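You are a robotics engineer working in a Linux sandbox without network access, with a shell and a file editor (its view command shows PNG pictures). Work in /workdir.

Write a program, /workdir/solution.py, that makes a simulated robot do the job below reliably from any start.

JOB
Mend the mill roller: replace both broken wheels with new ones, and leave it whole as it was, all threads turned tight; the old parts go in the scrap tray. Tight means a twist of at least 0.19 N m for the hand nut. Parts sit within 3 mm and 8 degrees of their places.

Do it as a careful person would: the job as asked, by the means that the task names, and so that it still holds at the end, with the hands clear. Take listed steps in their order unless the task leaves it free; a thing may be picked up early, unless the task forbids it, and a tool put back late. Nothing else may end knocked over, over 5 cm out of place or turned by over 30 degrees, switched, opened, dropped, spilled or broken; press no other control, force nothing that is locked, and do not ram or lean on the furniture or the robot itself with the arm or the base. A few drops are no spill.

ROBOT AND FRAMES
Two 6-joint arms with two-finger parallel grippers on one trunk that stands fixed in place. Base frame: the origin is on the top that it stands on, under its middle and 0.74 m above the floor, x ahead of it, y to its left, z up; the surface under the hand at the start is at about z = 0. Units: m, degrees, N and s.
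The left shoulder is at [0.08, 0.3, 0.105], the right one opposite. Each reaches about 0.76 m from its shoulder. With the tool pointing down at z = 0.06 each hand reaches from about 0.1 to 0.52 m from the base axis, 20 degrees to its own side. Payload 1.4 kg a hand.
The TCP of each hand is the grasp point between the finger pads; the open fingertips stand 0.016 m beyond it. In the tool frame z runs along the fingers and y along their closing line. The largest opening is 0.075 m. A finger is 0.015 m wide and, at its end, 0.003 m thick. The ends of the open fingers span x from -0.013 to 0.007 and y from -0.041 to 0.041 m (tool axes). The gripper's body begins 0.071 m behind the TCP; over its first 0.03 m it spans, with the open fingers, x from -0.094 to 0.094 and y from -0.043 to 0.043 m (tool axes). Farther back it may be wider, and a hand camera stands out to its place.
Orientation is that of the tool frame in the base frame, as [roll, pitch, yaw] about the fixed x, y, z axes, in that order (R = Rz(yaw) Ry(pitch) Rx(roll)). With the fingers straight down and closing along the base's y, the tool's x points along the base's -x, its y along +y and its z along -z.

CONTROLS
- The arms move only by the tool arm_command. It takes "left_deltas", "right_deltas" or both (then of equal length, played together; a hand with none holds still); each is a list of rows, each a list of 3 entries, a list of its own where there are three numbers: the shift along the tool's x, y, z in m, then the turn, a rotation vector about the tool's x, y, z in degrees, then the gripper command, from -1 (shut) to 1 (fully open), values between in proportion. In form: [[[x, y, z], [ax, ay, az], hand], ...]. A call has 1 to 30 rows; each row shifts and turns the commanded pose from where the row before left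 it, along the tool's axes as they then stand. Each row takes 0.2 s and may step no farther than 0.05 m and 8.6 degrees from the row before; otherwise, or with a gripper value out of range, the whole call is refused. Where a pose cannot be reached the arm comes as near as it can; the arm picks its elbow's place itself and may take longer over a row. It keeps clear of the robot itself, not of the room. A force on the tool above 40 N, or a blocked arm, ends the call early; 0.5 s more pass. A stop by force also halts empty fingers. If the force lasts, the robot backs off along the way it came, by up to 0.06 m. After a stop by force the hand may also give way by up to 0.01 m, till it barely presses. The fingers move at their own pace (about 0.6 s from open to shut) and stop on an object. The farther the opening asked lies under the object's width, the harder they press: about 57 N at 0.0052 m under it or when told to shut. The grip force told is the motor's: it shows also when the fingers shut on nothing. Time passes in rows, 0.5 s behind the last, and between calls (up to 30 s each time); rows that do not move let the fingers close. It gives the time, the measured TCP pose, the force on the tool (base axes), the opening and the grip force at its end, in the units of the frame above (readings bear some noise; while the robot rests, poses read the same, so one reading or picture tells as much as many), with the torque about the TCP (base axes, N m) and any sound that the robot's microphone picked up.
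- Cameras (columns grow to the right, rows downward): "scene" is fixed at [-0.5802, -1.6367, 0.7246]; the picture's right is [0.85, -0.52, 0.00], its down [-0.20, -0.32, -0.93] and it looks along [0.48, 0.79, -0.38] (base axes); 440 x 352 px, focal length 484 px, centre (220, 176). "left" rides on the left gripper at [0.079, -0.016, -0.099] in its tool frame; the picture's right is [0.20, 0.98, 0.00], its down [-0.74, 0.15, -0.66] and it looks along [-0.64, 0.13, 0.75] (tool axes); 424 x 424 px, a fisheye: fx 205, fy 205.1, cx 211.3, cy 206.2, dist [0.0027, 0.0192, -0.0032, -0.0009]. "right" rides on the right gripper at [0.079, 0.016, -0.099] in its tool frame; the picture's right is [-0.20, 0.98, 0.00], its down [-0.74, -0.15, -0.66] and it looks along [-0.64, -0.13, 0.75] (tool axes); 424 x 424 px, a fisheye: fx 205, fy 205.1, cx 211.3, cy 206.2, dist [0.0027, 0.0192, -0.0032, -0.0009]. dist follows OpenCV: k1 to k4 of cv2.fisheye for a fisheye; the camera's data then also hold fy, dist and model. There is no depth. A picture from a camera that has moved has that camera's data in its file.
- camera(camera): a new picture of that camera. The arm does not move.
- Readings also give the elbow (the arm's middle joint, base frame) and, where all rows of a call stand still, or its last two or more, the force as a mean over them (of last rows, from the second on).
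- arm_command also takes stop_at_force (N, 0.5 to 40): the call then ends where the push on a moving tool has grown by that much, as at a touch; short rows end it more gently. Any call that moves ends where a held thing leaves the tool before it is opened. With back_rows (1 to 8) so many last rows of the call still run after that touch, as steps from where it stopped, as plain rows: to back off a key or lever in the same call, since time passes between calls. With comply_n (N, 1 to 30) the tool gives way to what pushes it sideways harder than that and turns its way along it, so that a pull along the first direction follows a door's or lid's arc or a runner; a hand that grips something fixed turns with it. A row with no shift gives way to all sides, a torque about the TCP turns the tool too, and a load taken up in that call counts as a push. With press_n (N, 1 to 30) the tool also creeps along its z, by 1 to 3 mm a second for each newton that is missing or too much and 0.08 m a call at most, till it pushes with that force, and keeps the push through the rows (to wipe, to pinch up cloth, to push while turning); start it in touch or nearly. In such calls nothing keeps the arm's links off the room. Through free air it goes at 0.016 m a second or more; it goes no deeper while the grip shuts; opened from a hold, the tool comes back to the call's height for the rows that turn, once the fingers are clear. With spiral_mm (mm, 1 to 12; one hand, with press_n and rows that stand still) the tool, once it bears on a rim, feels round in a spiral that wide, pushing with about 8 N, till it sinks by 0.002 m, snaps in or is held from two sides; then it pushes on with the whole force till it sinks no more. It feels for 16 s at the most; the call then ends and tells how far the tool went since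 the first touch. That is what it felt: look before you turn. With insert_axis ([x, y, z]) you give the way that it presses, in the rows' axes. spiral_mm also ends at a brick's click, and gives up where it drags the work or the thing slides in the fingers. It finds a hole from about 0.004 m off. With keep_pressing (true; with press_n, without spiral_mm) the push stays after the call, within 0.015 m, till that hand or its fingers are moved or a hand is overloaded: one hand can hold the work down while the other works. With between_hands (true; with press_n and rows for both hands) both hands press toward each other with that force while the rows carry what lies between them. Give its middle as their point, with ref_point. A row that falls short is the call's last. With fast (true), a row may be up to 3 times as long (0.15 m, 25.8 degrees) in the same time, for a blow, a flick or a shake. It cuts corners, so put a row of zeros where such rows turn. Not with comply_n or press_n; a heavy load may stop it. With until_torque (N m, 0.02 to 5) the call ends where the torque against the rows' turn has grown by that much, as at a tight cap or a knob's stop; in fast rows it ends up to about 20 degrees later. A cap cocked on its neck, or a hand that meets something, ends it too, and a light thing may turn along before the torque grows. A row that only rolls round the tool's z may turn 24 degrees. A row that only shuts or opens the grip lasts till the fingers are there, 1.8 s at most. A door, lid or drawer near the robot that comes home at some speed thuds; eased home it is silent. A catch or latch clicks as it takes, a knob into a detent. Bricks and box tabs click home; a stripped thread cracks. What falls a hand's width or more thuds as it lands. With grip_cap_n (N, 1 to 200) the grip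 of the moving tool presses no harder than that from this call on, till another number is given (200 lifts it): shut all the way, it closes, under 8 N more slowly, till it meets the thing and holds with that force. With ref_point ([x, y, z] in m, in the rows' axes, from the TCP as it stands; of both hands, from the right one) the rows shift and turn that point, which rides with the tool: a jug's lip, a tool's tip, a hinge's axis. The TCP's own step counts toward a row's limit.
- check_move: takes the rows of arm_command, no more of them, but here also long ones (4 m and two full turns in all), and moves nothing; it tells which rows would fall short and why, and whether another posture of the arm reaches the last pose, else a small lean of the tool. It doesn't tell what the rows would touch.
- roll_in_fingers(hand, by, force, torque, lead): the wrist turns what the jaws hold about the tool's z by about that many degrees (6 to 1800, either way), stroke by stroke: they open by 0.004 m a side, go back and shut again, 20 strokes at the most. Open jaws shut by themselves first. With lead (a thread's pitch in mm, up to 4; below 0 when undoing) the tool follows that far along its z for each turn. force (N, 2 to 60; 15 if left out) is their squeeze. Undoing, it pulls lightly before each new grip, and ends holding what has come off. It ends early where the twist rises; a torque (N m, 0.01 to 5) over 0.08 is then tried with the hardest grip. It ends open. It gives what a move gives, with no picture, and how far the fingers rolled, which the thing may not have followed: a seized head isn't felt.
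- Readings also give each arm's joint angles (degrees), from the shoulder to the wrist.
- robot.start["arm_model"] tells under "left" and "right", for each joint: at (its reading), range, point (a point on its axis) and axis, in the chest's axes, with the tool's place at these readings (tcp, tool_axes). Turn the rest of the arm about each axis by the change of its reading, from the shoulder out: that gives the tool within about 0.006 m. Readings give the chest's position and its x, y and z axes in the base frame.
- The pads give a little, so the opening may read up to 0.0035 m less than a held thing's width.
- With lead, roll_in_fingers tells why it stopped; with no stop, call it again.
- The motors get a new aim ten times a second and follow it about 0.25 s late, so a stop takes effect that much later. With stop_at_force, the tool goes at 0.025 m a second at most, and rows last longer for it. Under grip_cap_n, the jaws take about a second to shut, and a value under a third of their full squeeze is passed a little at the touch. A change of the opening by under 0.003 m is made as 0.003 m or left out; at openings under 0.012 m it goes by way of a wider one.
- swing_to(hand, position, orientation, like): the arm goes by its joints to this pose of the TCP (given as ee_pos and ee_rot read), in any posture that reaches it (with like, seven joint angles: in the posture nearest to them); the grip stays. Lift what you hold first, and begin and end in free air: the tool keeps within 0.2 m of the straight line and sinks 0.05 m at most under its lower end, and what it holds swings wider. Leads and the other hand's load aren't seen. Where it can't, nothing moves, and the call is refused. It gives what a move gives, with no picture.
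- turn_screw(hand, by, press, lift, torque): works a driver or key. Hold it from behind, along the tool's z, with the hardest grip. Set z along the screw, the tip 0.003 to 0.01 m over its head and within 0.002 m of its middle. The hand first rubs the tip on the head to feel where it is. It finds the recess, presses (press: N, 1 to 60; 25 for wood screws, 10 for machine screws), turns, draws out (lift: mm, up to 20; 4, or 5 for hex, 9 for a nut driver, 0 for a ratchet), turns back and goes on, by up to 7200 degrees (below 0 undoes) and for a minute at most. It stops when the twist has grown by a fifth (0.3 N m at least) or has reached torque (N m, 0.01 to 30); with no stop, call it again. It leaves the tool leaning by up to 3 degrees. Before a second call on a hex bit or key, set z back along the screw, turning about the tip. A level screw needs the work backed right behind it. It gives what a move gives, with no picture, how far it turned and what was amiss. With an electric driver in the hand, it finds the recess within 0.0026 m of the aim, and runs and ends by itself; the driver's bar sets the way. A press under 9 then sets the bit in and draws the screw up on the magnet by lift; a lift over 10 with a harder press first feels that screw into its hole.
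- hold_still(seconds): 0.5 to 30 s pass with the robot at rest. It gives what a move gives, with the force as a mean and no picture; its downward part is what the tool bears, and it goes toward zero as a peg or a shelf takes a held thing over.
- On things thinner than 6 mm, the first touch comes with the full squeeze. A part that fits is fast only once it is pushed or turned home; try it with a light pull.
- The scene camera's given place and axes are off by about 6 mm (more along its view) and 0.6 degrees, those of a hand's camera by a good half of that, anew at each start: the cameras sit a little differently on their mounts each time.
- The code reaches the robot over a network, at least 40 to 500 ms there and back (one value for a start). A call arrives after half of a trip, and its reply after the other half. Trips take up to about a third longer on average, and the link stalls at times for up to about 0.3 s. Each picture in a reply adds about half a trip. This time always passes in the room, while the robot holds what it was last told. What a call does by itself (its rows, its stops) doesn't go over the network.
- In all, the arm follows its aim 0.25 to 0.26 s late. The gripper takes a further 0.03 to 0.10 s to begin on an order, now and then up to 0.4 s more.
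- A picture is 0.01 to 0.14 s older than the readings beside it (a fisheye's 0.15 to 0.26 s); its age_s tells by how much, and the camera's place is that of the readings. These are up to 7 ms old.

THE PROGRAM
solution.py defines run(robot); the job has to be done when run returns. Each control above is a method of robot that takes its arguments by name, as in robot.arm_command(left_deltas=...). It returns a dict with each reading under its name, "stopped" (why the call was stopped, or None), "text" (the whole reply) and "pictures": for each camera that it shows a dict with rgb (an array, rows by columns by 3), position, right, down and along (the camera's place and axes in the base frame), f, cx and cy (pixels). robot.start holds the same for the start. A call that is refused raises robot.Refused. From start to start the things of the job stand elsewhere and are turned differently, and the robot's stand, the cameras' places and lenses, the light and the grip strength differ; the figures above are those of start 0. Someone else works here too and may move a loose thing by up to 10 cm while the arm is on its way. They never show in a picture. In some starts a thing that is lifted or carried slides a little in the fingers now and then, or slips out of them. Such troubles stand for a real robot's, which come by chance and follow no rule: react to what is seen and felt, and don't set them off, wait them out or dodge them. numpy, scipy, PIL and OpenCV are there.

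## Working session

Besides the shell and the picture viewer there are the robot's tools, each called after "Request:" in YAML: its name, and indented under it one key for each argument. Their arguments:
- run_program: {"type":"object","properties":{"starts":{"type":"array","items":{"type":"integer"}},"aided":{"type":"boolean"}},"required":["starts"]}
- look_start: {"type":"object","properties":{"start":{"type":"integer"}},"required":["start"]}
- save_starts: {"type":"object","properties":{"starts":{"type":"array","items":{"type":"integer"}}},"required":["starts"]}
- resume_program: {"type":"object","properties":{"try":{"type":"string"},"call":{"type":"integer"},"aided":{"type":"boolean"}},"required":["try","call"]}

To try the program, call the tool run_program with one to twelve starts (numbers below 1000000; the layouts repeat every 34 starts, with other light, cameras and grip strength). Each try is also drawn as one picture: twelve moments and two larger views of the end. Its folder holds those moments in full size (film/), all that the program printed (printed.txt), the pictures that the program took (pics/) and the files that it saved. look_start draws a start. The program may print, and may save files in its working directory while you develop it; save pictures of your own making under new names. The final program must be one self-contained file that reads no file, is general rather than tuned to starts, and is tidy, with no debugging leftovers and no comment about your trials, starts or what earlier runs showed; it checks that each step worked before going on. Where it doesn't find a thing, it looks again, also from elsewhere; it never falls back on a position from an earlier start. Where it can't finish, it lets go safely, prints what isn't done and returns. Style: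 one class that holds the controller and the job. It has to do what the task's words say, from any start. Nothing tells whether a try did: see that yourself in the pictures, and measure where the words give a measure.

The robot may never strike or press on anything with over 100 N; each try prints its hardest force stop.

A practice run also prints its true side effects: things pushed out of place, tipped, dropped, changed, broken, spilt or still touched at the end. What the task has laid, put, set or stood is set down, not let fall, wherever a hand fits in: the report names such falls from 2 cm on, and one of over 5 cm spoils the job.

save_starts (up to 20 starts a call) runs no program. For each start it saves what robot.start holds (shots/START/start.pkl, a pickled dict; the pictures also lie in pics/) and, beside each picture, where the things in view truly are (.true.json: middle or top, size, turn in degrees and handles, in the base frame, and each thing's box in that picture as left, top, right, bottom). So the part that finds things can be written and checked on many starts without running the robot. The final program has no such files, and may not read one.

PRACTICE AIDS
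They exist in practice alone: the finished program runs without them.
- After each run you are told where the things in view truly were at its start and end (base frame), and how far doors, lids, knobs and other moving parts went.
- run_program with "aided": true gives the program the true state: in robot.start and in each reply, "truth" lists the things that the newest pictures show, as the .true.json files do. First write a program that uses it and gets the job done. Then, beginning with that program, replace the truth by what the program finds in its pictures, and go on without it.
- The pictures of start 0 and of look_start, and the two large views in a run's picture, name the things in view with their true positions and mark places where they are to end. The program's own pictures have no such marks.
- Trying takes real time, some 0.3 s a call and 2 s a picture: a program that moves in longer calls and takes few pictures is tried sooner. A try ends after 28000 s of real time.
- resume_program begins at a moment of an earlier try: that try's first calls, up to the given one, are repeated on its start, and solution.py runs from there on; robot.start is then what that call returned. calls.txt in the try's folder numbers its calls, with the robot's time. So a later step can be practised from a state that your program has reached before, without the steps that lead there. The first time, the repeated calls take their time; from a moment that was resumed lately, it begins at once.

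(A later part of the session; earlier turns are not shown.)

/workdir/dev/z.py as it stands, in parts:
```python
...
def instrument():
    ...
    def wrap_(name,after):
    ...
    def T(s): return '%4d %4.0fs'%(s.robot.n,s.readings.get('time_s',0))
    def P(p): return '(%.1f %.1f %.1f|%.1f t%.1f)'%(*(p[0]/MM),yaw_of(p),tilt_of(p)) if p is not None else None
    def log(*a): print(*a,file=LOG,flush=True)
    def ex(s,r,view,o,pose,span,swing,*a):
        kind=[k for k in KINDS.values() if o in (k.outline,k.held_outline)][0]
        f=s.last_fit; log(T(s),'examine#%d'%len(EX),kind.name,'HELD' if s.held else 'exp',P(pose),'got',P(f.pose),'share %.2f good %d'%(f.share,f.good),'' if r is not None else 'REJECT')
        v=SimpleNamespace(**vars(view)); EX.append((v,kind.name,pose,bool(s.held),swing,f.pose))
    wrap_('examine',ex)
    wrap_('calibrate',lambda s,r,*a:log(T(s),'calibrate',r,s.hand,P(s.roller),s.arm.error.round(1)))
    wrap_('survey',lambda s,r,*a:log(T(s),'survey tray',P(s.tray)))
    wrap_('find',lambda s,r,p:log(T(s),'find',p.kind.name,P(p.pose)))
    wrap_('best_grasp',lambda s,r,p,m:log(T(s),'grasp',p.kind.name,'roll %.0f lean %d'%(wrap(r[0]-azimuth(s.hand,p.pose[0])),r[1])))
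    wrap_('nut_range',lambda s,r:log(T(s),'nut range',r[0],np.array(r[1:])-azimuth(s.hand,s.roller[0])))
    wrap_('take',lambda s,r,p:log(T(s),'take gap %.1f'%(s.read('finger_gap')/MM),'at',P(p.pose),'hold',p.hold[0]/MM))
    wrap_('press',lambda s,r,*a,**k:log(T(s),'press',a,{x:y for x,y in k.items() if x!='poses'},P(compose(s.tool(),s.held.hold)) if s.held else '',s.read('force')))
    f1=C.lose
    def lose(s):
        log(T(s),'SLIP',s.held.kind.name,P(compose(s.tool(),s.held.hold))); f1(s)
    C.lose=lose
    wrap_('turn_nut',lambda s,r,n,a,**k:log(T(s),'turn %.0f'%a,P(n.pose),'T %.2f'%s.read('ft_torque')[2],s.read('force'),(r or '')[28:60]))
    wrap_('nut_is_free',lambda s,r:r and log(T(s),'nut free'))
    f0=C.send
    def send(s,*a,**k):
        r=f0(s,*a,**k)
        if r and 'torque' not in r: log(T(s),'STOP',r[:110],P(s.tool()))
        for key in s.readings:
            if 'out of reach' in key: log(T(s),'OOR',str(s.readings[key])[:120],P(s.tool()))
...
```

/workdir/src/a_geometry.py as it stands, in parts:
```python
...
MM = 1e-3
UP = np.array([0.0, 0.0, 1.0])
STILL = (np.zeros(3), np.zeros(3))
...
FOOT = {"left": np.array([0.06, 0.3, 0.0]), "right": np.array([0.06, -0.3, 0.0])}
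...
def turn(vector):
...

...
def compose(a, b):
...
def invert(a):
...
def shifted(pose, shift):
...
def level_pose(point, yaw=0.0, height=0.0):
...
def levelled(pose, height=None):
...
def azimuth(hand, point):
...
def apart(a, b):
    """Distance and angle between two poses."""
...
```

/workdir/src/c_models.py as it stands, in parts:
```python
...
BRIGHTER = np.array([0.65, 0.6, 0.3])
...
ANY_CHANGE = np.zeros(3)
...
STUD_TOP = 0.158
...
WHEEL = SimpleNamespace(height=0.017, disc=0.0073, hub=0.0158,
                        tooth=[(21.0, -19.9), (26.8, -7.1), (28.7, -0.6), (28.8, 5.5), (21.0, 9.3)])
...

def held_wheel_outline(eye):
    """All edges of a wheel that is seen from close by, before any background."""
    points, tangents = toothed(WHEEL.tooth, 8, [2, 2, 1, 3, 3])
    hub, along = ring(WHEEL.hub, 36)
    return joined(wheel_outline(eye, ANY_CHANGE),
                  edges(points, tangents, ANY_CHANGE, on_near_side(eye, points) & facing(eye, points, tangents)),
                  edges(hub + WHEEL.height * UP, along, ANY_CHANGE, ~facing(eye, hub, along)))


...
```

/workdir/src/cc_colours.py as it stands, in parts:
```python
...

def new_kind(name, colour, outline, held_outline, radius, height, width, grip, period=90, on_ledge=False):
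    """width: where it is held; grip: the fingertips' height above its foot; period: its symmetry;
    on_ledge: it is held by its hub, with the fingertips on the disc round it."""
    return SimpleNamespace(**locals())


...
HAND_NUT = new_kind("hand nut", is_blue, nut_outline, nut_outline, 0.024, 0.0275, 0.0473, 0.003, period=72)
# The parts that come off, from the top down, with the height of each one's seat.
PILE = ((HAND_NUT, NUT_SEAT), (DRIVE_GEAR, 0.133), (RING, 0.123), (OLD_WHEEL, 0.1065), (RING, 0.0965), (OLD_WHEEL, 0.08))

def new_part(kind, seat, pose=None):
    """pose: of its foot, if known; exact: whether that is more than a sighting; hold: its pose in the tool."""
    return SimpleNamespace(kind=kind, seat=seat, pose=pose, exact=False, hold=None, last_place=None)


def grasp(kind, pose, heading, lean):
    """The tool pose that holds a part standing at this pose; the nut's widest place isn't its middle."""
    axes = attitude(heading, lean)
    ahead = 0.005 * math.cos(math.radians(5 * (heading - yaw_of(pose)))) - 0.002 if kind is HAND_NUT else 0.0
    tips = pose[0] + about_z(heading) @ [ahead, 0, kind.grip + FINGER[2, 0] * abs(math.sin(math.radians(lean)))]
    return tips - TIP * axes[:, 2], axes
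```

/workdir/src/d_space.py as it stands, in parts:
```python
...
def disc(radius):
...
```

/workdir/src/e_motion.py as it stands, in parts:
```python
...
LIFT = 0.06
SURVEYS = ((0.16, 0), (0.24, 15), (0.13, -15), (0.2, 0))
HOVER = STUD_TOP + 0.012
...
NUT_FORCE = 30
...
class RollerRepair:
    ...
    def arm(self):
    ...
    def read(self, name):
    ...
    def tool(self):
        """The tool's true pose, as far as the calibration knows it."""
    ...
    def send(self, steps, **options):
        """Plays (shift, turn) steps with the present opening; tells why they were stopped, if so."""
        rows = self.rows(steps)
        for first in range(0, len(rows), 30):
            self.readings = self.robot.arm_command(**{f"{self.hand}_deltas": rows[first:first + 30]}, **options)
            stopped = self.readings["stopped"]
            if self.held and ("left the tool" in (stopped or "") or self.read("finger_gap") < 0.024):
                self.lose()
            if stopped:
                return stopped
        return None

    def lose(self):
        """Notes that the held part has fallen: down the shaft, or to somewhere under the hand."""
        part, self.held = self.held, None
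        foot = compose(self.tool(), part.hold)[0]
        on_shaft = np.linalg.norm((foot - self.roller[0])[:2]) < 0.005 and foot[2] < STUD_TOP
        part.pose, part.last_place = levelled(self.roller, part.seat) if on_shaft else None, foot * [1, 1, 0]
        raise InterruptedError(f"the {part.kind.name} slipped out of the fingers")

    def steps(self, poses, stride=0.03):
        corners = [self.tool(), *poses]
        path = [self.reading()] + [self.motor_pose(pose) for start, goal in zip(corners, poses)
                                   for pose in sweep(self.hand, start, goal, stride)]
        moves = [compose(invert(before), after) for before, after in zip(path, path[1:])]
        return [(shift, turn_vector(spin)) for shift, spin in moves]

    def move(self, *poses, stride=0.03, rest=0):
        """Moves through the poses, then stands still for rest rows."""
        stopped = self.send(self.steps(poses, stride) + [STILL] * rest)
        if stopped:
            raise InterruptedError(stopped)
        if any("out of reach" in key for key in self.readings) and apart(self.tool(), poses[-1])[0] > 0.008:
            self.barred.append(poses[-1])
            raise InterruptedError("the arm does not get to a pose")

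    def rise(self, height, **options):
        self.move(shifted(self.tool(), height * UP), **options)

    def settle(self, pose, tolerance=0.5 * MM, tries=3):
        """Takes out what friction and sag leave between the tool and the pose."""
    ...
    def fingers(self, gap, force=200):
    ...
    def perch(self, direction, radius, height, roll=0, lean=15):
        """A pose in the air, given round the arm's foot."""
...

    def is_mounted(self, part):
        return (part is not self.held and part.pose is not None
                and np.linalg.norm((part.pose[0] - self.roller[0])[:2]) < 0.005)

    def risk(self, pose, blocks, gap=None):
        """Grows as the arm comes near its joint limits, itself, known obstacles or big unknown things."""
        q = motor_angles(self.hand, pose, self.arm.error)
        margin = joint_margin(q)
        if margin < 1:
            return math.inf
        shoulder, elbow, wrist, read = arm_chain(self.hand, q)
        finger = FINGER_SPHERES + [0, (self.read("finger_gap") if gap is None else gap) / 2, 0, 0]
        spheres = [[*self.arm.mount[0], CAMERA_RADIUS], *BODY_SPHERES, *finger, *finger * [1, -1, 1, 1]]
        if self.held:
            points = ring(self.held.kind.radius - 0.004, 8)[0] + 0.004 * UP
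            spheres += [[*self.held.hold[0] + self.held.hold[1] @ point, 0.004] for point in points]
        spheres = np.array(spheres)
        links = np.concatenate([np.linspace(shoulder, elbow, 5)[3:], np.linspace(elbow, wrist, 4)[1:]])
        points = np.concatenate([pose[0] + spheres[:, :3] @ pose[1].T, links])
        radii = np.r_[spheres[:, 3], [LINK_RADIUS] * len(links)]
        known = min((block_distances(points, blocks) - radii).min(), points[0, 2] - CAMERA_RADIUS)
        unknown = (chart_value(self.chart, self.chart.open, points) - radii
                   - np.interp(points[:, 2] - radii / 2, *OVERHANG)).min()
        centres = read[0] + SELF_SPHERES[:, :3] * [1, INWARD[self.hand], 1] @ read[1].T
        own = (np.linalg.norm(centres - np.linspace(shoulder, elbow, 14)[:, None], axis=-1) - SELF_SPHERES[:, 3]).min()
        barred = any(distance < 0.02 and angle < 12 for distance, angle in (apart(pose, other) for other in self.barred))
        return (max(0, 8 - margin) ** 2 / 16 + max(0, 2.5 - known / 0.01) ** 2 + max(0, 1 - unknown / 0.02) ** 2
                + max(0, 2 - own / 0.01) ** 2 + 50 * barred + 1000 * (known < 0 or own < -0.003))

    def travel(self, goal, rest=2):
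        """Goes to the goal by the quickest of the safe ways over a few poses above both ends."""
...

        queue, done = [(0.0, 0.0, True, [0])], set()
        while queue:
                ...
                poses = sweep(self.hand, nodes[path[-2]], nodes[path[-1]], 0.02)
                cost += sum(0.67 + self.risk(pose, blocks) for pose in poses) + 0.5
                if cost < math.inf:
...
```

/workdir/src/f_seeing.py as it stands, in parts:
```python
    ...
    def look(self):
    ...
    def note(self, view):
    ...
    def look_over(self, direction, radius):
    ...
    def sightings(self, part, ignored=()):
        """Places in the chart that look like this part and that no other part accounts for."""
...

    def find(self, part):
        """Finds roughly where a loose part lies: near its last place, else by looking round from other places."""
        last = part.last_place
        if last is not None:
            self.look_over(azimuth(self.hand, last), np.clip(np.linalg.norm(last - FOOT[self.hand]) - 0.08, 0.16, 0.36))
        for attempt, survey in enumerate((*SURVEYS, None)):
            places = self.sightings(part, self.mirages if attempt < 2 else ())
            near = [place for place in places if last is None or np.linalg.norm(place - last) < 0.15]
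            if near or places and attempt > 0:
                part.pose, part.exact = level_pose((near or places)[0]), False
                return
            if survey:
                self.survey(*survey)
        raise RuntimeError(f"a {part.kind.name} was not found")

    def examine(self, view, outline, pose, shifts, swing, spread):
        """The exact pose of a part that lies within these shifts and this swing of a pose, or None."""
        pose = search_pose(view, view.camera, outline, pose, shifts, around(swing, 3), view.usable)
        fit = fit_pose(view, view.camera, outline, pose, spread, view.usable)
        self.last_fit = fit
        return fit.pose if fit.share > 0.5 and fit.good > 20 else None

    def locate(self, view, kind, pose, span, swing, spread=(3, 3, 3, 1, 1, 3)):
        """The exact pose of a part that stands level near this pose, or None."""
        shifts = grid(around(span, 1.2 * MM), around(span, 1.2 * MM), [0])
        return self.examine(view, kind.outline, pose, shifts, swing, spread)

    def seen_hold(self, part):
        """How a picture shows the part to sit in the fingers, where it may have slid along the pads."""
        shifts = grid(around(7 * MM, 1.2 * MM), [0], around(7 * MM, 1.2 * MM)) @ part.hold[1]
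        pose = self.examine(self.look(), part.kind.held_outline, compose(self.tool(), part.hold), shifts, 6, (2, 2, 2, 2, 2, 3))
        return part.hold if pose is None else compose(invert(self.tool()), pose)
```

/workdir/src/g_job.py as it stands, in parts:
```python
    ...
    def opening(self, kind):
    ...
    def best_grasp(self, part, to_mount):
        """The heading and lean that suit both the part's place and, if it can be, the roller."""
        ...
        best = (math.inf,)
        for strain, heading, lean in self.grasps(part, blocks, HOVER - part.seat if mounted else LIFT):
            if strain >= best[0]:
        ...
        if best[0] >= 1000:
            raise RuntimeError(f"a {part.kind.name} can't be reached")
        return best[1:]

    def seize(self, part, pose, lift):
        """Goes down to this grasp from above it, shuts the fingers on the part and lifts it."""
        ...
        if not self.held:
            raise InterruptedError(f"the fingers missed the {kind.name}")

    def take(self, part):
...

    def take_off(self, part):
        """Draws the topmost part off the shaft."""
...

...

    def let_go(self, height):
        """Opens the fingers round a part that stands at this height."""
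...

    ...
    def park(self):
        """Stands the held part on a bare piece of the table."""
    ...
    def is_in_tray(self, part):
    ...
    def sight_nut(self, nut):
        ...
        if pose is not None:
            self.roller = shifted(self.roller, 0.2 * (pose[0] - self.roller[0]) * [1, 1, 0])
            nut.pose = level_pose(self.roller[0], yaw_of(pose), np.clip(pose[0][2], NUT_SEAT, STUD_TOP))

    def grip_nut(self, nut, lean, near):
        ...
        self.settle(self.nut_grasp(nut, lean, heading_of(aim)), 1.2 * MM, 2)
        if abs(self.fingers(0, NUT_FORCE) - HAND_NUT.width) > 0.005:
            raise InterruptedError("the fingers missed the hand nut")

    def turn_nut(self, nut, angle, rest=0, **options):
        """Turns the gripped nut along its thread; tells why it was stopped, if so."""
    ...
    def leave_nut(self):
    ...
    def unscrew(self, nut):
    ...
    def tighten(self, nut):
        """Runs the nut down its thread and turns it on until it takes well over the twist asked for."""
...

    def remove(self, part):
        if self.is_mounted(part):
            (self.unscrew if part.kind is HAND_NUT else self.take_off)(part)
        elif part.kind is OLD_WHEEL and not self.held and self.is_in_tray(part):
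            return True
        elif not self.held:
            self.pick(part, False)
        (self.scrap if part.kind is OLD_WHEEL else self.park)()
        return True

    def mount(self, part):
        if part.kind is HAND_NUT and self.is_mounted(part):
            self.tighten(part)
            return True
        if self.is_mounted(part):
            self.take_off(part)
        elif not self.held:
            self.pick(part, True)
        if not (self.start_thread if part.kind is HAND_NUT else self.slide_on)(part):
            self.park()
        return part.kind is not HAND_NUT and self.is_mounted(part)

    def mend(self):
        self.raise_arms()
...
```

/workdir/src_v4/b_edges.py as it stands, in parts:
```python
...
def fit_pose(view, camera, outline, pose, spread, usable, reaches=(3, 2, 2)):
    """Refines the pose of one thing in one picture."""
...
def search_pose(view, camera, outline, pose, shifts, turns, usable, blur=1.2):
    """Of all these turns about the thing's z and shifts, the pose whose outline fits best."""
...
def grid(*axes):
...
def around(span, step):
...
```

```bash
cd /workdir && cat > dev/ed.py <<'EOF'
def sub(path, old, new):
    s=open(path).read()
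    assert s.count(old)==1, (path, old, s.count(old))
    open(path,'w').write(s.replace(old,new))
def between(path, a, b, new):
    s=open(path).read(); i=s.index(a); j=s.index(b,i) if b else len(s)
    open(path,'w').write(s[:i]+new+s[j:])
EOF
python3 - <<'EOF'
import sys; sys.path.insert(0,'dev')
from ed import *
f='src/cc_colours.py'
between(f,'def new_kind(','# The parts that come off','''def new_kind(name, colour, outline, close_outline, radius, height, width, grip, teeth, period=90, on_ledge=False):
    """outline: on the table; close_outline: before any background; width: where it is held; grip: the
    fingertips' height above its foot; period: its symmetry; on_ledge: the fingertips rest on its disc."""
    return SimpleNamespace(**locals())


NEW_WHEEL = new_kind("new wheel", is_silver, wheel_outline, close_wheel_outline,
                     0.029, 0.017, 0.0305, WHEEL.disc, 8, on_ledge=True)
OLD_WHEEL = new_kind("broken wheel", is_rusty, partial(wheel_outline, contrast=BRIGHTER), close_wheel_outline,
                     0.029, 0.017, 0.0305, WHEEL.disc, 8, on_ledge=True)
RING = new_kind("spacer", is_yellow, spacer_outline, partial(spacer_outline, contrast=ANY_CHANGE),
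                0.015, 0.0098, 0.0285, 0.003, 1)
DRIVE_GEAR = new_kind("gear", is_black, gear_outline, partial(gear_outline, contrast=ANY_CHANGE),
                      0.0285, 0.015, 0.0552, 0.0025, 20)
HAND_NUT = new_kind("hand nut", is_blue, nut_outline, nut_outline, 0.024, 0.0275, 0.0473, 0.003, 5, period=72)
''')
between(f,'def new_part(','def grasp(','''def new_part(kind, seat, pose=None):
    """pose: of its foot, if known; exact: whether that is more than a sighting; hold: its pose in the tool."""
    return SimpleNamespace(kind=kind, seat=seat, pose=pose, exact=pose is not None, hold=None, last_place=None)


''')
sub('src/c_models.py','def held_wheel_outline','def close_wheel_outline')
sub('src/c_models.py','''    """All edges of a wheel that is seen from close by, before any background."""
''','')

f='src/e_motion.py'
between(f,'    def lose(self):','    def steps(','''    def lose(self, part, how):
        """Notes that a part is not where it was thought to be, so that it will be looked for."""
        place = compose(self.tool(), part.hold)[0] if part is self.held else part.pose[0]
        if not part.exact:
            self.mirages.append(place)
        self.held, part.pose, part.last_place = None, None, place * [1, 1, 0]
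        raise InterruptedError(f"the {part.kind.name} {how}")

''')
sub(f,"self.lose()",'self.lose(self.held, "slipped out of the fingers")')
between(f,'    def move(self','    def rise(','''    def move(self, *poses, stride=0.03, rest=0):
        """Moves through the poses, then stands still for rest rows; backs out if something holds the arm."""
        steps = self.steps(poses, stride)
        stopped = self.send(steps + [STILL] * rest)
        out_of_reach = any("out of reach" in key for key in self.readings)
        if stopped or apart(self.tool(), poses[-1])[0] > (0.008 if out_of_reach else 0.025):
            self.barred.append(poses[-1])
            if not stopped and not out_of_reach:
                self.send([(-shift @ turn(spin), -spin) for shift, spin in steps[:-11:-1]])
            raise InterruptedError(stopped or "the arm does not get to a pose")

''')
sub(f,"def risk(self, pose, blocks, gap=None):","def risk(self, pose, blocks, gap=None, berth=0.025):")
sub(f,'''        return (max(0, 8 - margin) ** 2 / 16 + max(0, 2.5 - known / 0.01) ** 2 + max(0, 1 - unknown / 0.02) ** 2
                + max(0, 2 - own / 0.01) ** 2 + 50 * barred + 1000 * (known < 0 or own < -0.003))
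''','''        return (max(0, 8 - margin) ** 2 / 16 + (max(0, berth - known) / 0.01) ** 2 + max(0, 1 - unknown / 0.02) ** 2
                + 2 * max(0, 2.5 - own / 0.01) ** 2 + 50 * barred + 1000 * (known < 0 or own < -0.003))
''')
sub(f,"cost += sum(0.67 + self.risk(pose, blocks) for pose in poses) + 0.5","cost += sum(0.67 + 2 * self.risk(pose, blocks, berth=0.04) for pose in poses) + 0.5")
sub(f,'''    def is_mounted(self, part):
        return (part is not self.held and part.pose is not None
                and np.linalg.norm((part.pose[0] - self.roller[0])[:2]) < 0.005)
''','''    def is_mounted(self, part):
        return (part is not self.held and part.pose is not None
                and np.linalg.norm((part.pose[0] - self.roller[0])[:2]) < 0.008)

    def is_seated(self, part):
        return self.is_mounted(part) and part.pose[0][2] < part.seat + 0.004
''')

f='src/f_seeing.py'
between(f,'    def find(self, part):',None,'''    def find(self, part):
        """Finds where a part lies: near its last place, else by looking round from other places."""
        last = part.last_place
        if last is not None:
            if np.linalg.norm(last - self.roller[0]) < 0.06:
                part.pose, part.exact = self.seen_on_shaft(part), True
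                if part.pose is not None:
                    return
            self.look_over(azimuth(self.hand, last), np.clip(np.linalg.norm(last - FOOT[self.hand]) - 0.08, 0.16, 0.36))
        for attempt, survey in enumerate((*SURVEYS, None)):
            places = self.sightings(part, self.mirages if attempt < 2 else ())
            near = [place for place in places if last is None or np.linalg.norm(place - last) < 0.15]
            if near or places and attempt > 0:
                part.pose, part.exact = level_pose((near or places)[0]), False
                return
            if survey:
                self.survey(*survey)
        raise RuntimeError(f"a {part.kind.name} was not found")

    def examine(self, view, outline, pose, shifts, swing, spread, alike=(0,)):
        """The exact pose of a part that lies within these shifts and this swing of a pose, or None.

        Of the turns at which its teeth look alike, the one at which its bore fits too is taken.
        """
        pose = search_pose(view, view.camera, outline, pose, shifts, around(swing, 3), view.usable)
        fit = max((fit_pose(view, view.camera, outline, compose(pose, level_pose((0, 0), angle)), spread, view.usable)
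                   for angle in alike), key=lambda fit: fit.good)
        self.last_fit = fit
        return fit.pose if fit.share > 0.5 and fit.good > 20 else None

    def locate(self, view, kind, pose, span, swing, spread=(3, 3, 3, 1, 1, 3)):
        """The exact pose of a part that stands level near this pose, or None."""
        shifts = grid(around(span, 1.2 * MM), around(span, 1.2 * MM), [0])
        return self.examine(view, kind.outline, pose, shifts, swing, spread, np.arange(0, kind.period, 360 / kind.teeth))

    def seen_hold(self, part):
        """How a picture shows the part to sit in the fingers, where it may have slid along the pads."""
        shifts = grid(around(7 * MM, 1.2 * MM), [0], around(7 * MM, 1.2 * MM)) @ part.hold[1]
        pose = self.examine(self.look(), part.kind.close_outline, compose(self.tool(), part.hold), shifts, 6,
                            (2, 2, 2, 2, 2, 3))
        return part.hold if pose is None else compose(invert(self.tool()), pose)

    def seen_on_shaft(self, part):
        """The pose in which the part is seen on the shaft, on its seat or caught higher up, or None."""
        self.travel(self.perch(azimuth(self.hand, self.roller[0]), np.linalg.norm(self.roller[0] - FOOT[self.hand]), 0.21))
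        view, kind = self.look(), part.kind
        shifts = grid(around(3 * MM, 1.5 * MM), around(3 * MM, 1.5 * MM), np.arange(0, STUD_TOP + MM - part.seat, 2 * MM))
        pose = self.examine(view, kind.close_outline, levelled(self.roller, part.seat), shifts, kind.period / 2,
                            (2, 2, 2, 2, 2, 3), np.arange(0, kind.period, 360 / kind.teeth))
        if pose is not None and pose[0][2] < part.seat + 0.004 and kind is not HAND_NUT:
            return levelled(self.roller, part.seat)
        return pose and levelled(pose)
''')

f='src/g_job.py'
sub(f,"HOVER - part.seat if mounted else LIFT):","HOVER - part.pose[0][2] if mounted else LIFT):")
sub(f,'''            raise RuntimeError(f"a {part.kind.name} can't be reached")
''','''            self.lose(part, "can't be reached")
''')
between(f,'    def take_off(','    def let_go(','''    def take_off(self, part, to_mount):
        """Draws the topmost part off the shaft."""
        lift = HOVER - part.pose[0][2]
        pose = grasp(part.kind, part.pose, *self.best_grasp(part, to_mount))
        self.fingers(self.opening(part.kind))
        self.travel(shifted(pose, lift * UP), rest=1)
        self.settle(shifted(pose, lift * UP), MM)
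        self.seize(part, pose, lift)

    def pick(self, part, to_mount):
        """Takes a loose part, aiming by a picture from above it and another from close by."""
        kind = part.kind
        self.fingers(self.opening(kind))
        for height in (LIFT, LIFT / 2):
            way = self.best_grasp(part, to_mount and part.exact)
            self.travel(shifted(grasp(kind, part.pose, *way), height * UP))
            view = self.note(self.look())
            pose = self.locate(view, kind, part.pose, 0.006, 6) if part.exact else None
            if pose is None and height == LIFT:
                places = [place for place in self.sightings(part) if np.linalg.norm(place - part.pose[0]) < 0.04]
                pose = self.locate(view, kind, level_pose((places or part.pose)[0]), 0.01, kind.period / 2)
            if pose is None:
                self.lose(part, "is not where it was")
            part.pose, part.exact = levelled(pose), True
        self.seize(part, grasp(kind, part.pose, *way), LIFT)

    def take_up(self, part, to_mount):
        if not self.is_mounted(part):
            self.pick(part, to_mount)
        elif part.kind is HAND_NUT:
            self.unscrew(part)
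        else:
            self.take_off(part, to_mount)

''')
sub(f,'''            raise InterruptedError(f"the fingers missed the {kind.name}")
''','''            self.lose(part, "was missed by the fingers")
''')
sub(f,'''        if abs(self.fingers(0, NUT_FORCE) - HAND_NUT.width) > 0.005:
            raise InterruptedError("the fingers missed the hand nut")
''','''        if abs(self.fingers(0, NUT_FORCE) - HAND_NUT.width) > 0.005:
            self.leave_nut()
            self.lose(nut, "was missed by the fingers")
''')
sub(f,'''            self.roller = shifted(self.roller, 0.2 * (pose[0] - self.roller[0]) * [1, 1, 0])
''','''            shift = 0.2 * (pose[0] - self.roller[0]) * [1, 1, 0]
            self.roller = shifted(self.roller, shift)
            for part in filter(self.is_mounted, self.parts):
                part.pose = shifted(part.pose, shift)
''')
between(f,'    def remove(','    def mend(','''    def remove(self, part):
        """Takes a part off the roller, and lays it in the tray or on the table."""
        if not self.held:
            if part.kind is OLD_WHEEL and part.pose is not None and self.is_in_tray(part):
                return True
            self.take_up(part, False)
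        (self.scrap if part.kind is OLD_WHEEL else self.park)()
        return True

    def mount(self, part):
        """Puts a part on the roller; if it doesn't go on, it is set down to be taken anew."""
        if not self.is_seated(part):
            if not self.held:
                self.take_up(part, True)
            if not (self.start_thread if part.kind is HAND_NUT else self.slide_on)(part):
                self.park()
                return False
        if part.kind is HAND_NUT:
            self.tighten(part)
        return True

''')
sub(f,"if part.kind is OLD_WHEEL and part.pose is not None and self.is_in_tray(part):","if part.kind is OLD_WHEEL and self.is_in_tray(part):")

f='dev/z.py'
sub(f,"k.held_outline","k.close_outline")
between(f,"    def lose(s):","    C.lose=lose",'''    def lose(s,p,how):
        if s.held: log(T(s),'SLIP',s.held.kind.name,P(compose(s.tool(),s.held.hold)))
        f1(s,p,how)
''')
sub(f,"    wrap_('survey'","    wrap_('seen_on_shaft',lambda s,r,p:log(T(s),'on shaft',p.kind.name,P(r)))\n    wrap_('survey'")
EOF
./mk.sh dev/z.py dev/z1.py && python3 dev/off.py 3 9 16 18 26 27 32 41
```

```text
3 r0.15 roll  -37 lean  15 s   2.4 m    1.1 | r0.31 roll  -11 lean  15 s   0.1 m    0.1
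9 r0.16 roll  -43 lean  15 s   1.2 m    0.9 | r0.35 roll   -4 lean  15 s   0.0 m    0.1
16 r0.26 roll   13 lean  15 s   0.1 m    0.1 | r0.15 roll  -41 lean  15 s   1.9 m    0.6
18 r0.12 roll  -43 lean  10 s  18.9 m    2.9 | r0.34 roll  -11 lean  15 s   0.1 m    0.1
26 r0.47 roll  -27 lean  15 s   0.5 m    0.3 | r0.16 roll  -38 lean  15 s   1.1 m    0.1
27 r0.19 roll  -36 lean  20 s   1.0 m    0.1 | r0.45 roll   -2 lean  15 s   0.0 m    0.0
32 r0.50 roll  -31 lean  15 s   2.7 m    0.1 | r0.20 roll   41 lean  20 s   2.8 m    0.1
41 r0.52 roll   -6 lean  25 s   1.5 m    8.9 | r0.22 roll  -57 lean  25 s   7.2 m    8.9
```

```bash
cd /workdir && ls && wc -l src/* && cat mk.sh && cat src/g_job.py
```

```text
__pycache__
dev
mk.sh
pics
runs
shots
solution.py
src
src_v4
start0
summ.py
  207 src/a_geometry.py
  202 src/b_edges.py
  136 src/c_models.py
   88 src/cc_colours.py
   67 src/cd_calibration.py
  119 src/d_space.py
  220 src/e_motion.py
  153 src/f_seeing.py
  415 src/g_job.py
 1607 total
#!/bin/bash
cd /workdir; cat src/*.py dev/harness.py "$@" > solution.py; python3 -m py_compile solution.py

    # ------------------------------------------------------------ taking and putting

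    def opening(self, kind):
        return min(kind.width + 0.019, FULL_GAP)

    def grasps(self, part, blocks, lift):
        """The strain of each way (heading, lean) to hold a part where it lies, the easiest first."""
        direction, kind = azimuth(self.hand, part.pose[0]), part.kind
        step = 36 if kind is HAND_NUT else 6
        first = direction + wrap(yaw_of(part.pose) - direction, step)
        ways = itertools.product(first + around(108, step), LEANS)
        return sorted((self.strain(grasp(kind, part.pose, heading, lean), blocks, self.opening(kind), lift)
                       + ((lean - 15) / 8) ** 2, heading, lean) for heading, lean in ways)

    def mountings(self, part, hold):
        """The strain of each tool pose that seats a part which is held like this, the easiest first."""
        blocks, gap = self.blocks([self.roller, part]), self.opening(part.kind)
        tools = [compose(level_pose(self.roller[0], yaw_of(self.roller) + quarter, part.seat), invert(hold))
                 for quarter in range(0, 360, 15 if part.kind is HAND_NUT else 90)]
        return sorted(((self.strain(tool, blocks, gap, HOVER - part.seat), tool) for tool in tools), key=lambda pair: pair[0])

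    def best_grasp(self, part, to_mount):
        """The heading and lean that suit both the part's place and, if it can be, the roller."""
        mounted = self.is_mounted(part)
        blocks = self.blocks([part, self.roller] if mounted else [part])
        best = (math.inf,)
        for strain, heading, lean in self.grasps(part, blocks, HOVER - part.pose[0][2] if mounted else LIFT):
            if strain >= best[0]:
                break
            if to_mount:
                hold = compose(invert(grasp(part.kind, part.pose, heading, lean)), part.pose)
                strain += min(self.mountings(part, hold)[0][0], REGRASP)
            best = min(best, (strain, heading, lean))
        if best[0] >= 1000:
            self.lose(part, "can't be reached")
        return best[1:]

    def seize(self, part, pose, lift):
        """Goes down to this grasp from above it, shuts the fingers on the part and lifts it."""
        kind = part.kind
        aim = shifted(pose, 0.0045 * UP) if kind.on_ledge else pose
        self.move(aim, stride=0.012, rest=1)
        self.settle(aim)
        if apart(self.tool(), aim)[0] > 0.004:
            self.barred.append(aim)
        else:
            if kind.on_ledge:
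                self.fingers(kind.width + 0.007)
                self.press(2, rows=5)
                part.pose = shifted(part.pose, np.clip((self.tool()[0] - pose[0])[2], -0.004, 0.004) * UP)
            if abs(self.fingers(0, GRIP_FORCE) - kind.width) < 0.004:
                self.take(part)
            else:
                self.fingers(self.opening(kind))
        self.move(shifted(pose, lift * UP), stride=0.012, rest=1)
        if not self.held:
            self.lose(part, "was missed by the fingers")

    def take(self, part):
        """Notes how a part sits in the shut fingers, which have drawn it to their middle."""
        position, axes = compose(invert(self.tool()), part.pose)
        self.held, part.hold = part, (position * [1, 0, 1], axes)

    def take_off(self, part, to_mount):
        """Draws the topmost part off the shaft."""
        lift = HOVER - part.pose[0][2]
        pose = grasp(part.kind, part.pose, *self.best_grasp(part, to_mount))
        self.fingers(self.opening(part.kind))
        self.travel(shifted(pose, lift * UP), rest=1)
        self.settle(shifted(pose, lift * UP), MM)
        self.seize(part, pose, lift)

    def pick(self, part, to_mount):
        """Takes a loose part, aiming by a picture from above it and another from close by."""
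        kind = part.kind
        self.fingers(self.opening(kind))
        for height in (LIFT, LIFT / 2):
            way = self.best_grasp(part, to_mount and part.exact)
            self.travel(shifted(grasp(kind, part.pose, *way), height * UP))
            view = self.note(self.look())
            pose = self.locate(view, kind, part.pose, 0.006, 6) if part.exact else None
            if pose is None and height == LIFT:
                places = [place for place in self.sightings(part) if np.linalg.norm(place - part.pose[0]) < 0.04]
                pose = self.locate(view, kind, level_pose((places or part.pose)[0]), 0.01, kind.period / 2)
            if pose is None:
                self.lose(part, "is not where it was")
            part.pose, part.exact = levelled(pose), True
        self.seize(part, grasp(kind, part.pose, *way), LIFT)

    def take_up(self, part, to_mount):
        if not self.is_mounted(part):
            self.pick(part, to_mount)
        elif part.kind is HAND_NUT:
            self.unscrew(part)
        else:
            self.take_off(part, to_mount)

    def let_go(self, height):
        """Opens the fingers round a part that stands at this height."""
        part, self.held = self.held, None
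        part.pose, part.exact = levelled(compose(self.tool(), part.hold), height), True
        self.fingers(float(self.read("finger_gap")) + 0.014)

    def easiest_tool(self, place):
        """The strain and tool pose of the easiest way to stand the held part at this place."""
        part, blocks = self.held, self.blocks()
        usual = azimuth(self.hand, place) - heading_of(compose(level_pose(place), invert(part.hold)))
        tools = [compose((place, about_z(usual + roll)), invert(part.hold)) for roll in around(90, 15)]
        return min(((self.strain(tool, blocks, self.opening(part.kind), LIFT), tool) for tool in tools),
                   key=lambda pair: pair[0])

    def set_down(self, tool, floor):
        self.move(shifted(tool, 0.009 * UP), stride=0.015, rest=1)
        self.settle(shifted(tool, 0.009 * UP), 2 * MM, 1)
        self.press(4)
        self.let_go(floor)
        self.rise(0.05)

    def is_free(self, place):
        others = [part.pose[0] for part in self.parts if part.pose is not None and part is not self.held]
        return (chart_value(self.chart, self.chart.bare, place) > self.held.kind.radius + 0.018
                and all(np.linalg.norm((place - other)[:2]) > 0.085 for other in others))

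    def park(self):
        """Stands the held part on a bare piece of the table."""
        for _ in range(6):
            home = azimuth(self.hand, self.roller[0])
            places = sorted((((radius - 0.27) / 0.06) ** 2 + ((direction - home) / 50) ** 2, direction, radius)
                            for direction, radius in grid(around(130, 5), np.arange(0.18, 0.46, 0.02)))
            best = (math.inf,)
            for cost, direction, radius in places:
                place = FOOT[self.hand] + about_z(direction) @ [radius, 0, 0]
                if cost < best[0] and self.is_free(place):
                    strain, tool = self.easiest_tool(place)
                    crowding = max(0, 1 - chart_value(self.chart, self.chart.bare, place) / 0.07) * 4
                    best = min(best, (cost + 2 * strain + crowding, place, tool), key=lambda option: option[0])
            if best[0] >= 1000:
                self.survey(0.2, 15)
                continue
            _, place, tool = best
            self.travel(shifted(tool, LIFT * UP))
            self.note(self.look())
            if self.is_free(place):
                return self.set_down(tool, 0.0)
        raise RuntimeError("there is no room on the table")

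    def scrap(self):
        """Lays the held wheel in the empty half of the tray."""
        for survey in SURVEYS:
            if self.tray is not None:
                halves = [self.tray[0] + side * 0.035 * self.tray[1][:, 0] + TRAY_FLOOR * UP for side in (-1, 1)]
                options = [(*self.easiest_tool(place), place) for place in halves if self.is_tray_floor(place)]
                if options:
                    _, tool, place = min(options, key=lambda option: option[0])
                    self.travel(shifted(tool, LIFT * UP))
                    self.note(self.look())
                    if self.is_tray_floor(place):
                        return self.set_down(tool, TRAY_FLOOR)
            self.survey(*survey)
        raise RuntimeError("no room in the scrap tray was found")

    def is_tray_floor(self, place):
        points = place + np.concatenate([ring(radius, 16)[0] for radius in (0.012, 0.02, 0.03)])
        return is_red(chart_value(self.chart, self.chart.tint, points)).mean() > 0.8

    def is_in_tray(self, part):
        return self.tray is not None and (np.abs(compose(invert(self.tray), part.pose)[0][:2]) < TRAY[:2]).all()

    def hover_over_shaft(self, part, doubted):
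        """Holds the part over the shaft; False if it has to be taken anew.

        The hold as it was taken is truer than its picture, unless that differs much or the hold is doubted.
        """
        for _ in range(3):
            strain, seated = self.mountings(part, part.hold)[0]
            if strain >= REGRASP:
                return False
            self.travel(shifted(seated, (HOVER - part.seat) * UP))
            hold = self.seen_hold(part)
            distance, angle = apart(hold, part.hold)
            if distance < 0.0035 and angle < 6 and not doubted:
                return True
            part.hold, doubted = hold, False
        return False

    def height_of(self, part):
        return compose(self.tool(), part.hold)[0][2]

    def slide_on(self, part):
        """Slides the held part down the shaft to its seat; False if it has to be taken anew."""
        for twist in (0, 3, -3):
            if not self.hover_over_shaft(part, twist != 0):
                return False
            seated = swung(self.mountings(part, part.hold)[0][1], self.roller[0], twist)
            self.settle(shifted(seated, (HOVER - 0.006 - part.seat) * UP), 0.8 * MM)
            over_square = shifted(seated, (SHAFT_TOP + 0.004 - part.seat) * UP)
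            self.move(over_square, stride=0.008, rest=1)
            self.settle(over_square, tries=2)
            self.press(6, rows=10)
            if self.height_of(part) > SHAFT_TOP - 0.005:
                self.press(8, rows=4, spiral_mm=3)
            if self.height_of(part) < SHAFT_TOP - 0.005:
                if self.height_of(part) > part.seat + 0.008:
                    self.move(shifted(seated, 0.005 * UP), stride=0.01, rest=1)
                self.press(6)
                if self.height_of(part) < part.seat + 0.003:
                    self.let_go(part.seat)
                    part.pose = levelled(self.roller, part.seat)
                    self.rise(HOVER - part.seat, stride=0.02)
                    return True
            self.rise(HOVER - self.height_of(part), stride=0.012)
        return False

    # ------------------------------------------------------------ the hand nut

    def free_swing(self, tool, rise):
        """The widest range of headings through which this tool pose can be swung round the shaft."""
        blocks = self.blocks([self.roller])
        headings = azimuth(self.hand, self.roller[0]) + around(85, 2.5)
        poses = [swung(tool, self.roller[0], heading - heading_of(tool)) for heading in headings]
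        free = [max(self.risk(shifted(pose, lift * UP), blocks, NUT_OPENING) for lift in (0, rise)) < 4 for pose in poses]
        return max((headings[run][[0, -1]] for run in ndimage.find_objects(ndimage.label(free)[0])),
                   key=np.ptp, default=headings[[0, 0]])

    def nut_range(self):
        """The lean and the headings between which the hand can best turn the nut."""
        options = []
        for lean in LEANS[LEANS.index(10):]:
            swings = [self.free_swing(grasp(HAND_NUT, level_pose(self.roller[0], 0, NUT_SEAT), heading, lean), 0.018)
                      for heading in (0, 36)]
            low, high = max(swing[0] for swing in swings), min(swing[1] for swing in swings)
            options.append((high - low - 2 * abs(lean - 15), lean, low, high))
        _, lean, low, high = max(options)
        if high - low < 45:
            raise RuntimeError("there is no room to turn the hand nut")
        return lean, low, high

    def nut_grasp(self, nut, lean, near):
        """The grasp whose heading is nearest to this one; the nut is held along a lobe or against one."""
        return grasp(HAND_NUT, nut.pose, near + wrap(yaw_of(nut.pose) - near, 36), lean)

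    def swing(self, angle, lead=0.0):
        """The poses of the tool on its way round the shaft, along a thread of this lead."""
        return [shifted(swung(self.tool(), self.roller[0], part), part / 360 * lead * UP)
                for part in np.linspace(0, angle, 2 + int(abs(angle) / 7.2))[1:]]

    def sight_nut(self, nut):
        """Takes the nut's turn and height on its thread from a picture, and refines the shaft's place by it."""
        pose = self.locate(self.look(), HAND_NUT, nut.pose, 0.0024, 18, (1, 1, 1.5, 0.5, 0.5, 5))
        if pose is not None:
            shift = 0.2 * (pose[0] - self.roller[0]) * [1, 1, 0]
            self.roller = shifted(self.roller, shift)
            for part in filter(self.is_mounted, self.parts):
                part.pose = shifted(part.pose, shift)
            nut.pose = level_pose(self.roller[0], yaw_of(pose), np.clip(pose[0][2], NUT_SEAT, STUD_TOP))

    def grip_nut(self, nut, lean, near):
        """Swings the open fingers round the nut to this heading or so, and shuts them on it."""
        aim = self.nut_grasp(nut, lean, near)
        self.move(*self.swing(self.turn_left(heading_of(aim)))[:-1], aim, rest=2)
        self.sight_nut(nut)
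        self.settle(self.nut_grasp(nut, lean, heading_of(aim)), 1.2 * MM, 2)
        if abs(self.fingers(0, NUT_FORCE) - HAND_NUT.width) > 0.005:
            self.leave_nut()
            self.lose(nut, "was missed by the fingers")

    def turn_nut(self, nut, angle, rest=0, **options):
        """Turns the gripped nut along its thread; tells why it was stopped, if so."""
        start = self.tool()
        stopped = self.send(self.steps(self.swing(angle, PITCH)) + [STILL] * rest, **options)
        turned = angle + wrap(heading_of(self.tool()) - heading_of(start) - angle)
        nut.pose = level_pose(self.roller[0], yaw_of(nut.pose) + turned, nut.pose[0][2] + turned / 360 * PITCH)
        return stopped

    def turn_left(self, heading):
        """The turn from the tool's heading to this one."""
        return wrap(heading - heading_of(self.tool()))

    def nut_is_free(self):
        """Pulls lightly at the gripped nut; if the thread holds, the hand comes back."""
        start, pulled = self.tool()[0][2], 0.0
        for pull in (0.005, 0.004, 0.004):
            self.send(self.steps([shifted(self.tool(), pull * UP)]) + [STILL] * 2)
            pulled += pull
            risen, force = self.tool()[0][2] - start, -self.read("force")[2]
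            if risen > 0.55 * pulled and force < 8:
                return True
            if risen < 0.45 * pulled and force > 8:
                break
        if risen > 0.005:
            return True
        self.rise(-pulled)
        return False

    def reach_nut(self, nut, lean):
        """Brings the open fingers down round the nut from above."""
        pose = self.nut_grasp(nut, lean, azimuth(self.hand, self.roller[0]))
        self.fingers(NUT_OPENING)
        if np.linalg.norm((self.tool()[0] - pose[0])[:2]) > 0.02:
            above = self.eased(shifted(pose, 0.035 * UP))
            self.travel(above)
            self.settle(above, MM)
            self.move(pose, stride=0.012)

    def leave_nut(self):
        self.fingers(NUT_OPENING)
        self.move(*self.swing(self.turn_left(azimuth(self.hand, self.roller[0]))))
        self.move(self.eased(shifted(self.tool(), 0.04 * UP)), stride=0.015)

    def unscrew(self, nut):
        lean, low, high = self.nut_range()
        self.reach_nut(nut, lean)
        for _ in range(STROKES):
            self.grip_nut(nut, lean, low + 18)
            self.turn_nut(nut, self.turn_left(high), rest=1)
            hold = compose(invert(self.tool()), nut.pose)
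            if nut.pose[0][2] > NUT_SEAT + 0.005 and self.nut_is_free():
                nut.pose = compose(self.tool(), hold)
                self.take(nut)
                return self.move(self.eased(shifted(self.tool(), 0.015 * UP)), stride=0.01)
            self.fingers(NUT_OPENING)
        raise RuntimeError("the hand nut does not come off")

    def start_thread(self, nut):
        """Sets the held nut on the stud and turns it until the thread holds it; it takes only when well centred."""
        for attempt, offset in enumerate([np.zeros(3), *ring(0.0015, 4)[0]]):
            if not self.hover_over_shaft(nut, attempt == 2):
                return False
            centre = self.roller[0] + offset
            level = compose(level_pose(centre, 0, STUD_TOP), invert(nut.hold))
            low, high = self.free_swing(level, 0.008)
            poses = [swung(level, centre, heading - heading_of(level))
                     for heading in np.linspace(high, low, 2 + int((high - low) / 20))]
            self.move(shifted(poses[0], 0.008 * UP), rest=1)
            self.settle(shifted(poses[0], 0.004 * UP))
            self.press(4)
            for pose in poses[1:]:
                self.press(4, rows=2, poses=[shifted(pose, (self.tool()[0] - pose[0]) * UP)])
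            nut.pose = level_pose(self.roller[0], yaw_of(compose(self.tool(), nut.hold)), STUD_TOP)
            if not self.nut_is_free():
                self.held = None
                return True
            self.move(shifted(self.tool(), 0.004 * UP))
        return False

    def tighten(self, nut):
        """Runs the nut down its thread and turns it on until it takes well over the twist asked for."""
        lean, low, high = self.nut_range()
        self.reach_nut(nut, lean)
        running = [0.1]
        for _ in range(STROKES):
            self.grip_nut(nut, lean, high - 18)
            if not self.turn_nut(nut, self.turn_left(low), rest=1, until_torque=0.2):
                running.append(self.read("ft_torque")[2])
            elif nut.pose[0][2] < NUT_SEAT + 0.003:
                self.fingers(0)
                while self.turn_left(low) < -3:
                    self.turn_nut(nut, -3, rest=2)
                    if self.read("ft_torque")[2] > max(np.median(running), 0.1) + TIGHT:
                        return self.leave_nut()
            self.fingers(NUT_OPENING)
        raise RuntimeError("the hand nut does not get tight")

    # ------------------------------------------------------------ the job

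    def persist(self, step, part):
        """Tries a step until it tells that it is done."""
        for _ in range(12):
            try:
                if part.pose is None:
                    self.fingers(FULL_GAP)
                    self.find(part)
                if step(part):
                    return
            except InterruptedError as trouble:
                print(f"Trying again: {trouble}")
        raise RuntimeError(f"the {part.kind.name} could not be handled")

    def remove(self, part):
        """Takes a part off the roller, and lays it in the tray or on the table."""
        if not self.held:
            if part.kind is OLD_WHEEL and self.is_in_tray(part):
                return True
            self.take_up(part, False)
        (self.scrap if part.kind is OLD_WHEEL else self.park)()
        return True

    def mount(self, part):
        """Puts a part on the roller; if it doesn't go on, it is set down to be taken anew."""
        if not self.is_seated(part):
            if not self.held:
                self.take_up(part, True)
            if not (self.start_thread if part.kind is HAND_NUT else self.slide_on)(part):
                self.park()
                return False
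        if part.kind is HAND_NUT:
            self.tighten(part)
        return True

    def mend(self):
        self.raise_arms()
        self.find_roller()
        self.survey(*SURVEYS[0])
        pile = list(self.parts)
        rebuilt = [new_part(NEW_WHEEL, part.seat) if part.kind is OLD_WHEEL else part for part in reversed(pile)]
        for part in rebuilt:
            if part.kind is NEW_WHEEL:
                self.parts.append(part)
                self.find(part)
        for part in pile:
            self.persist(self.remove, part)
        for part in rebuilt:
            self.persist(self.mount, part)
        self.travel(self.perch(azimuth(self.hand, self.roller[0]), 0.18, 0.28))
```

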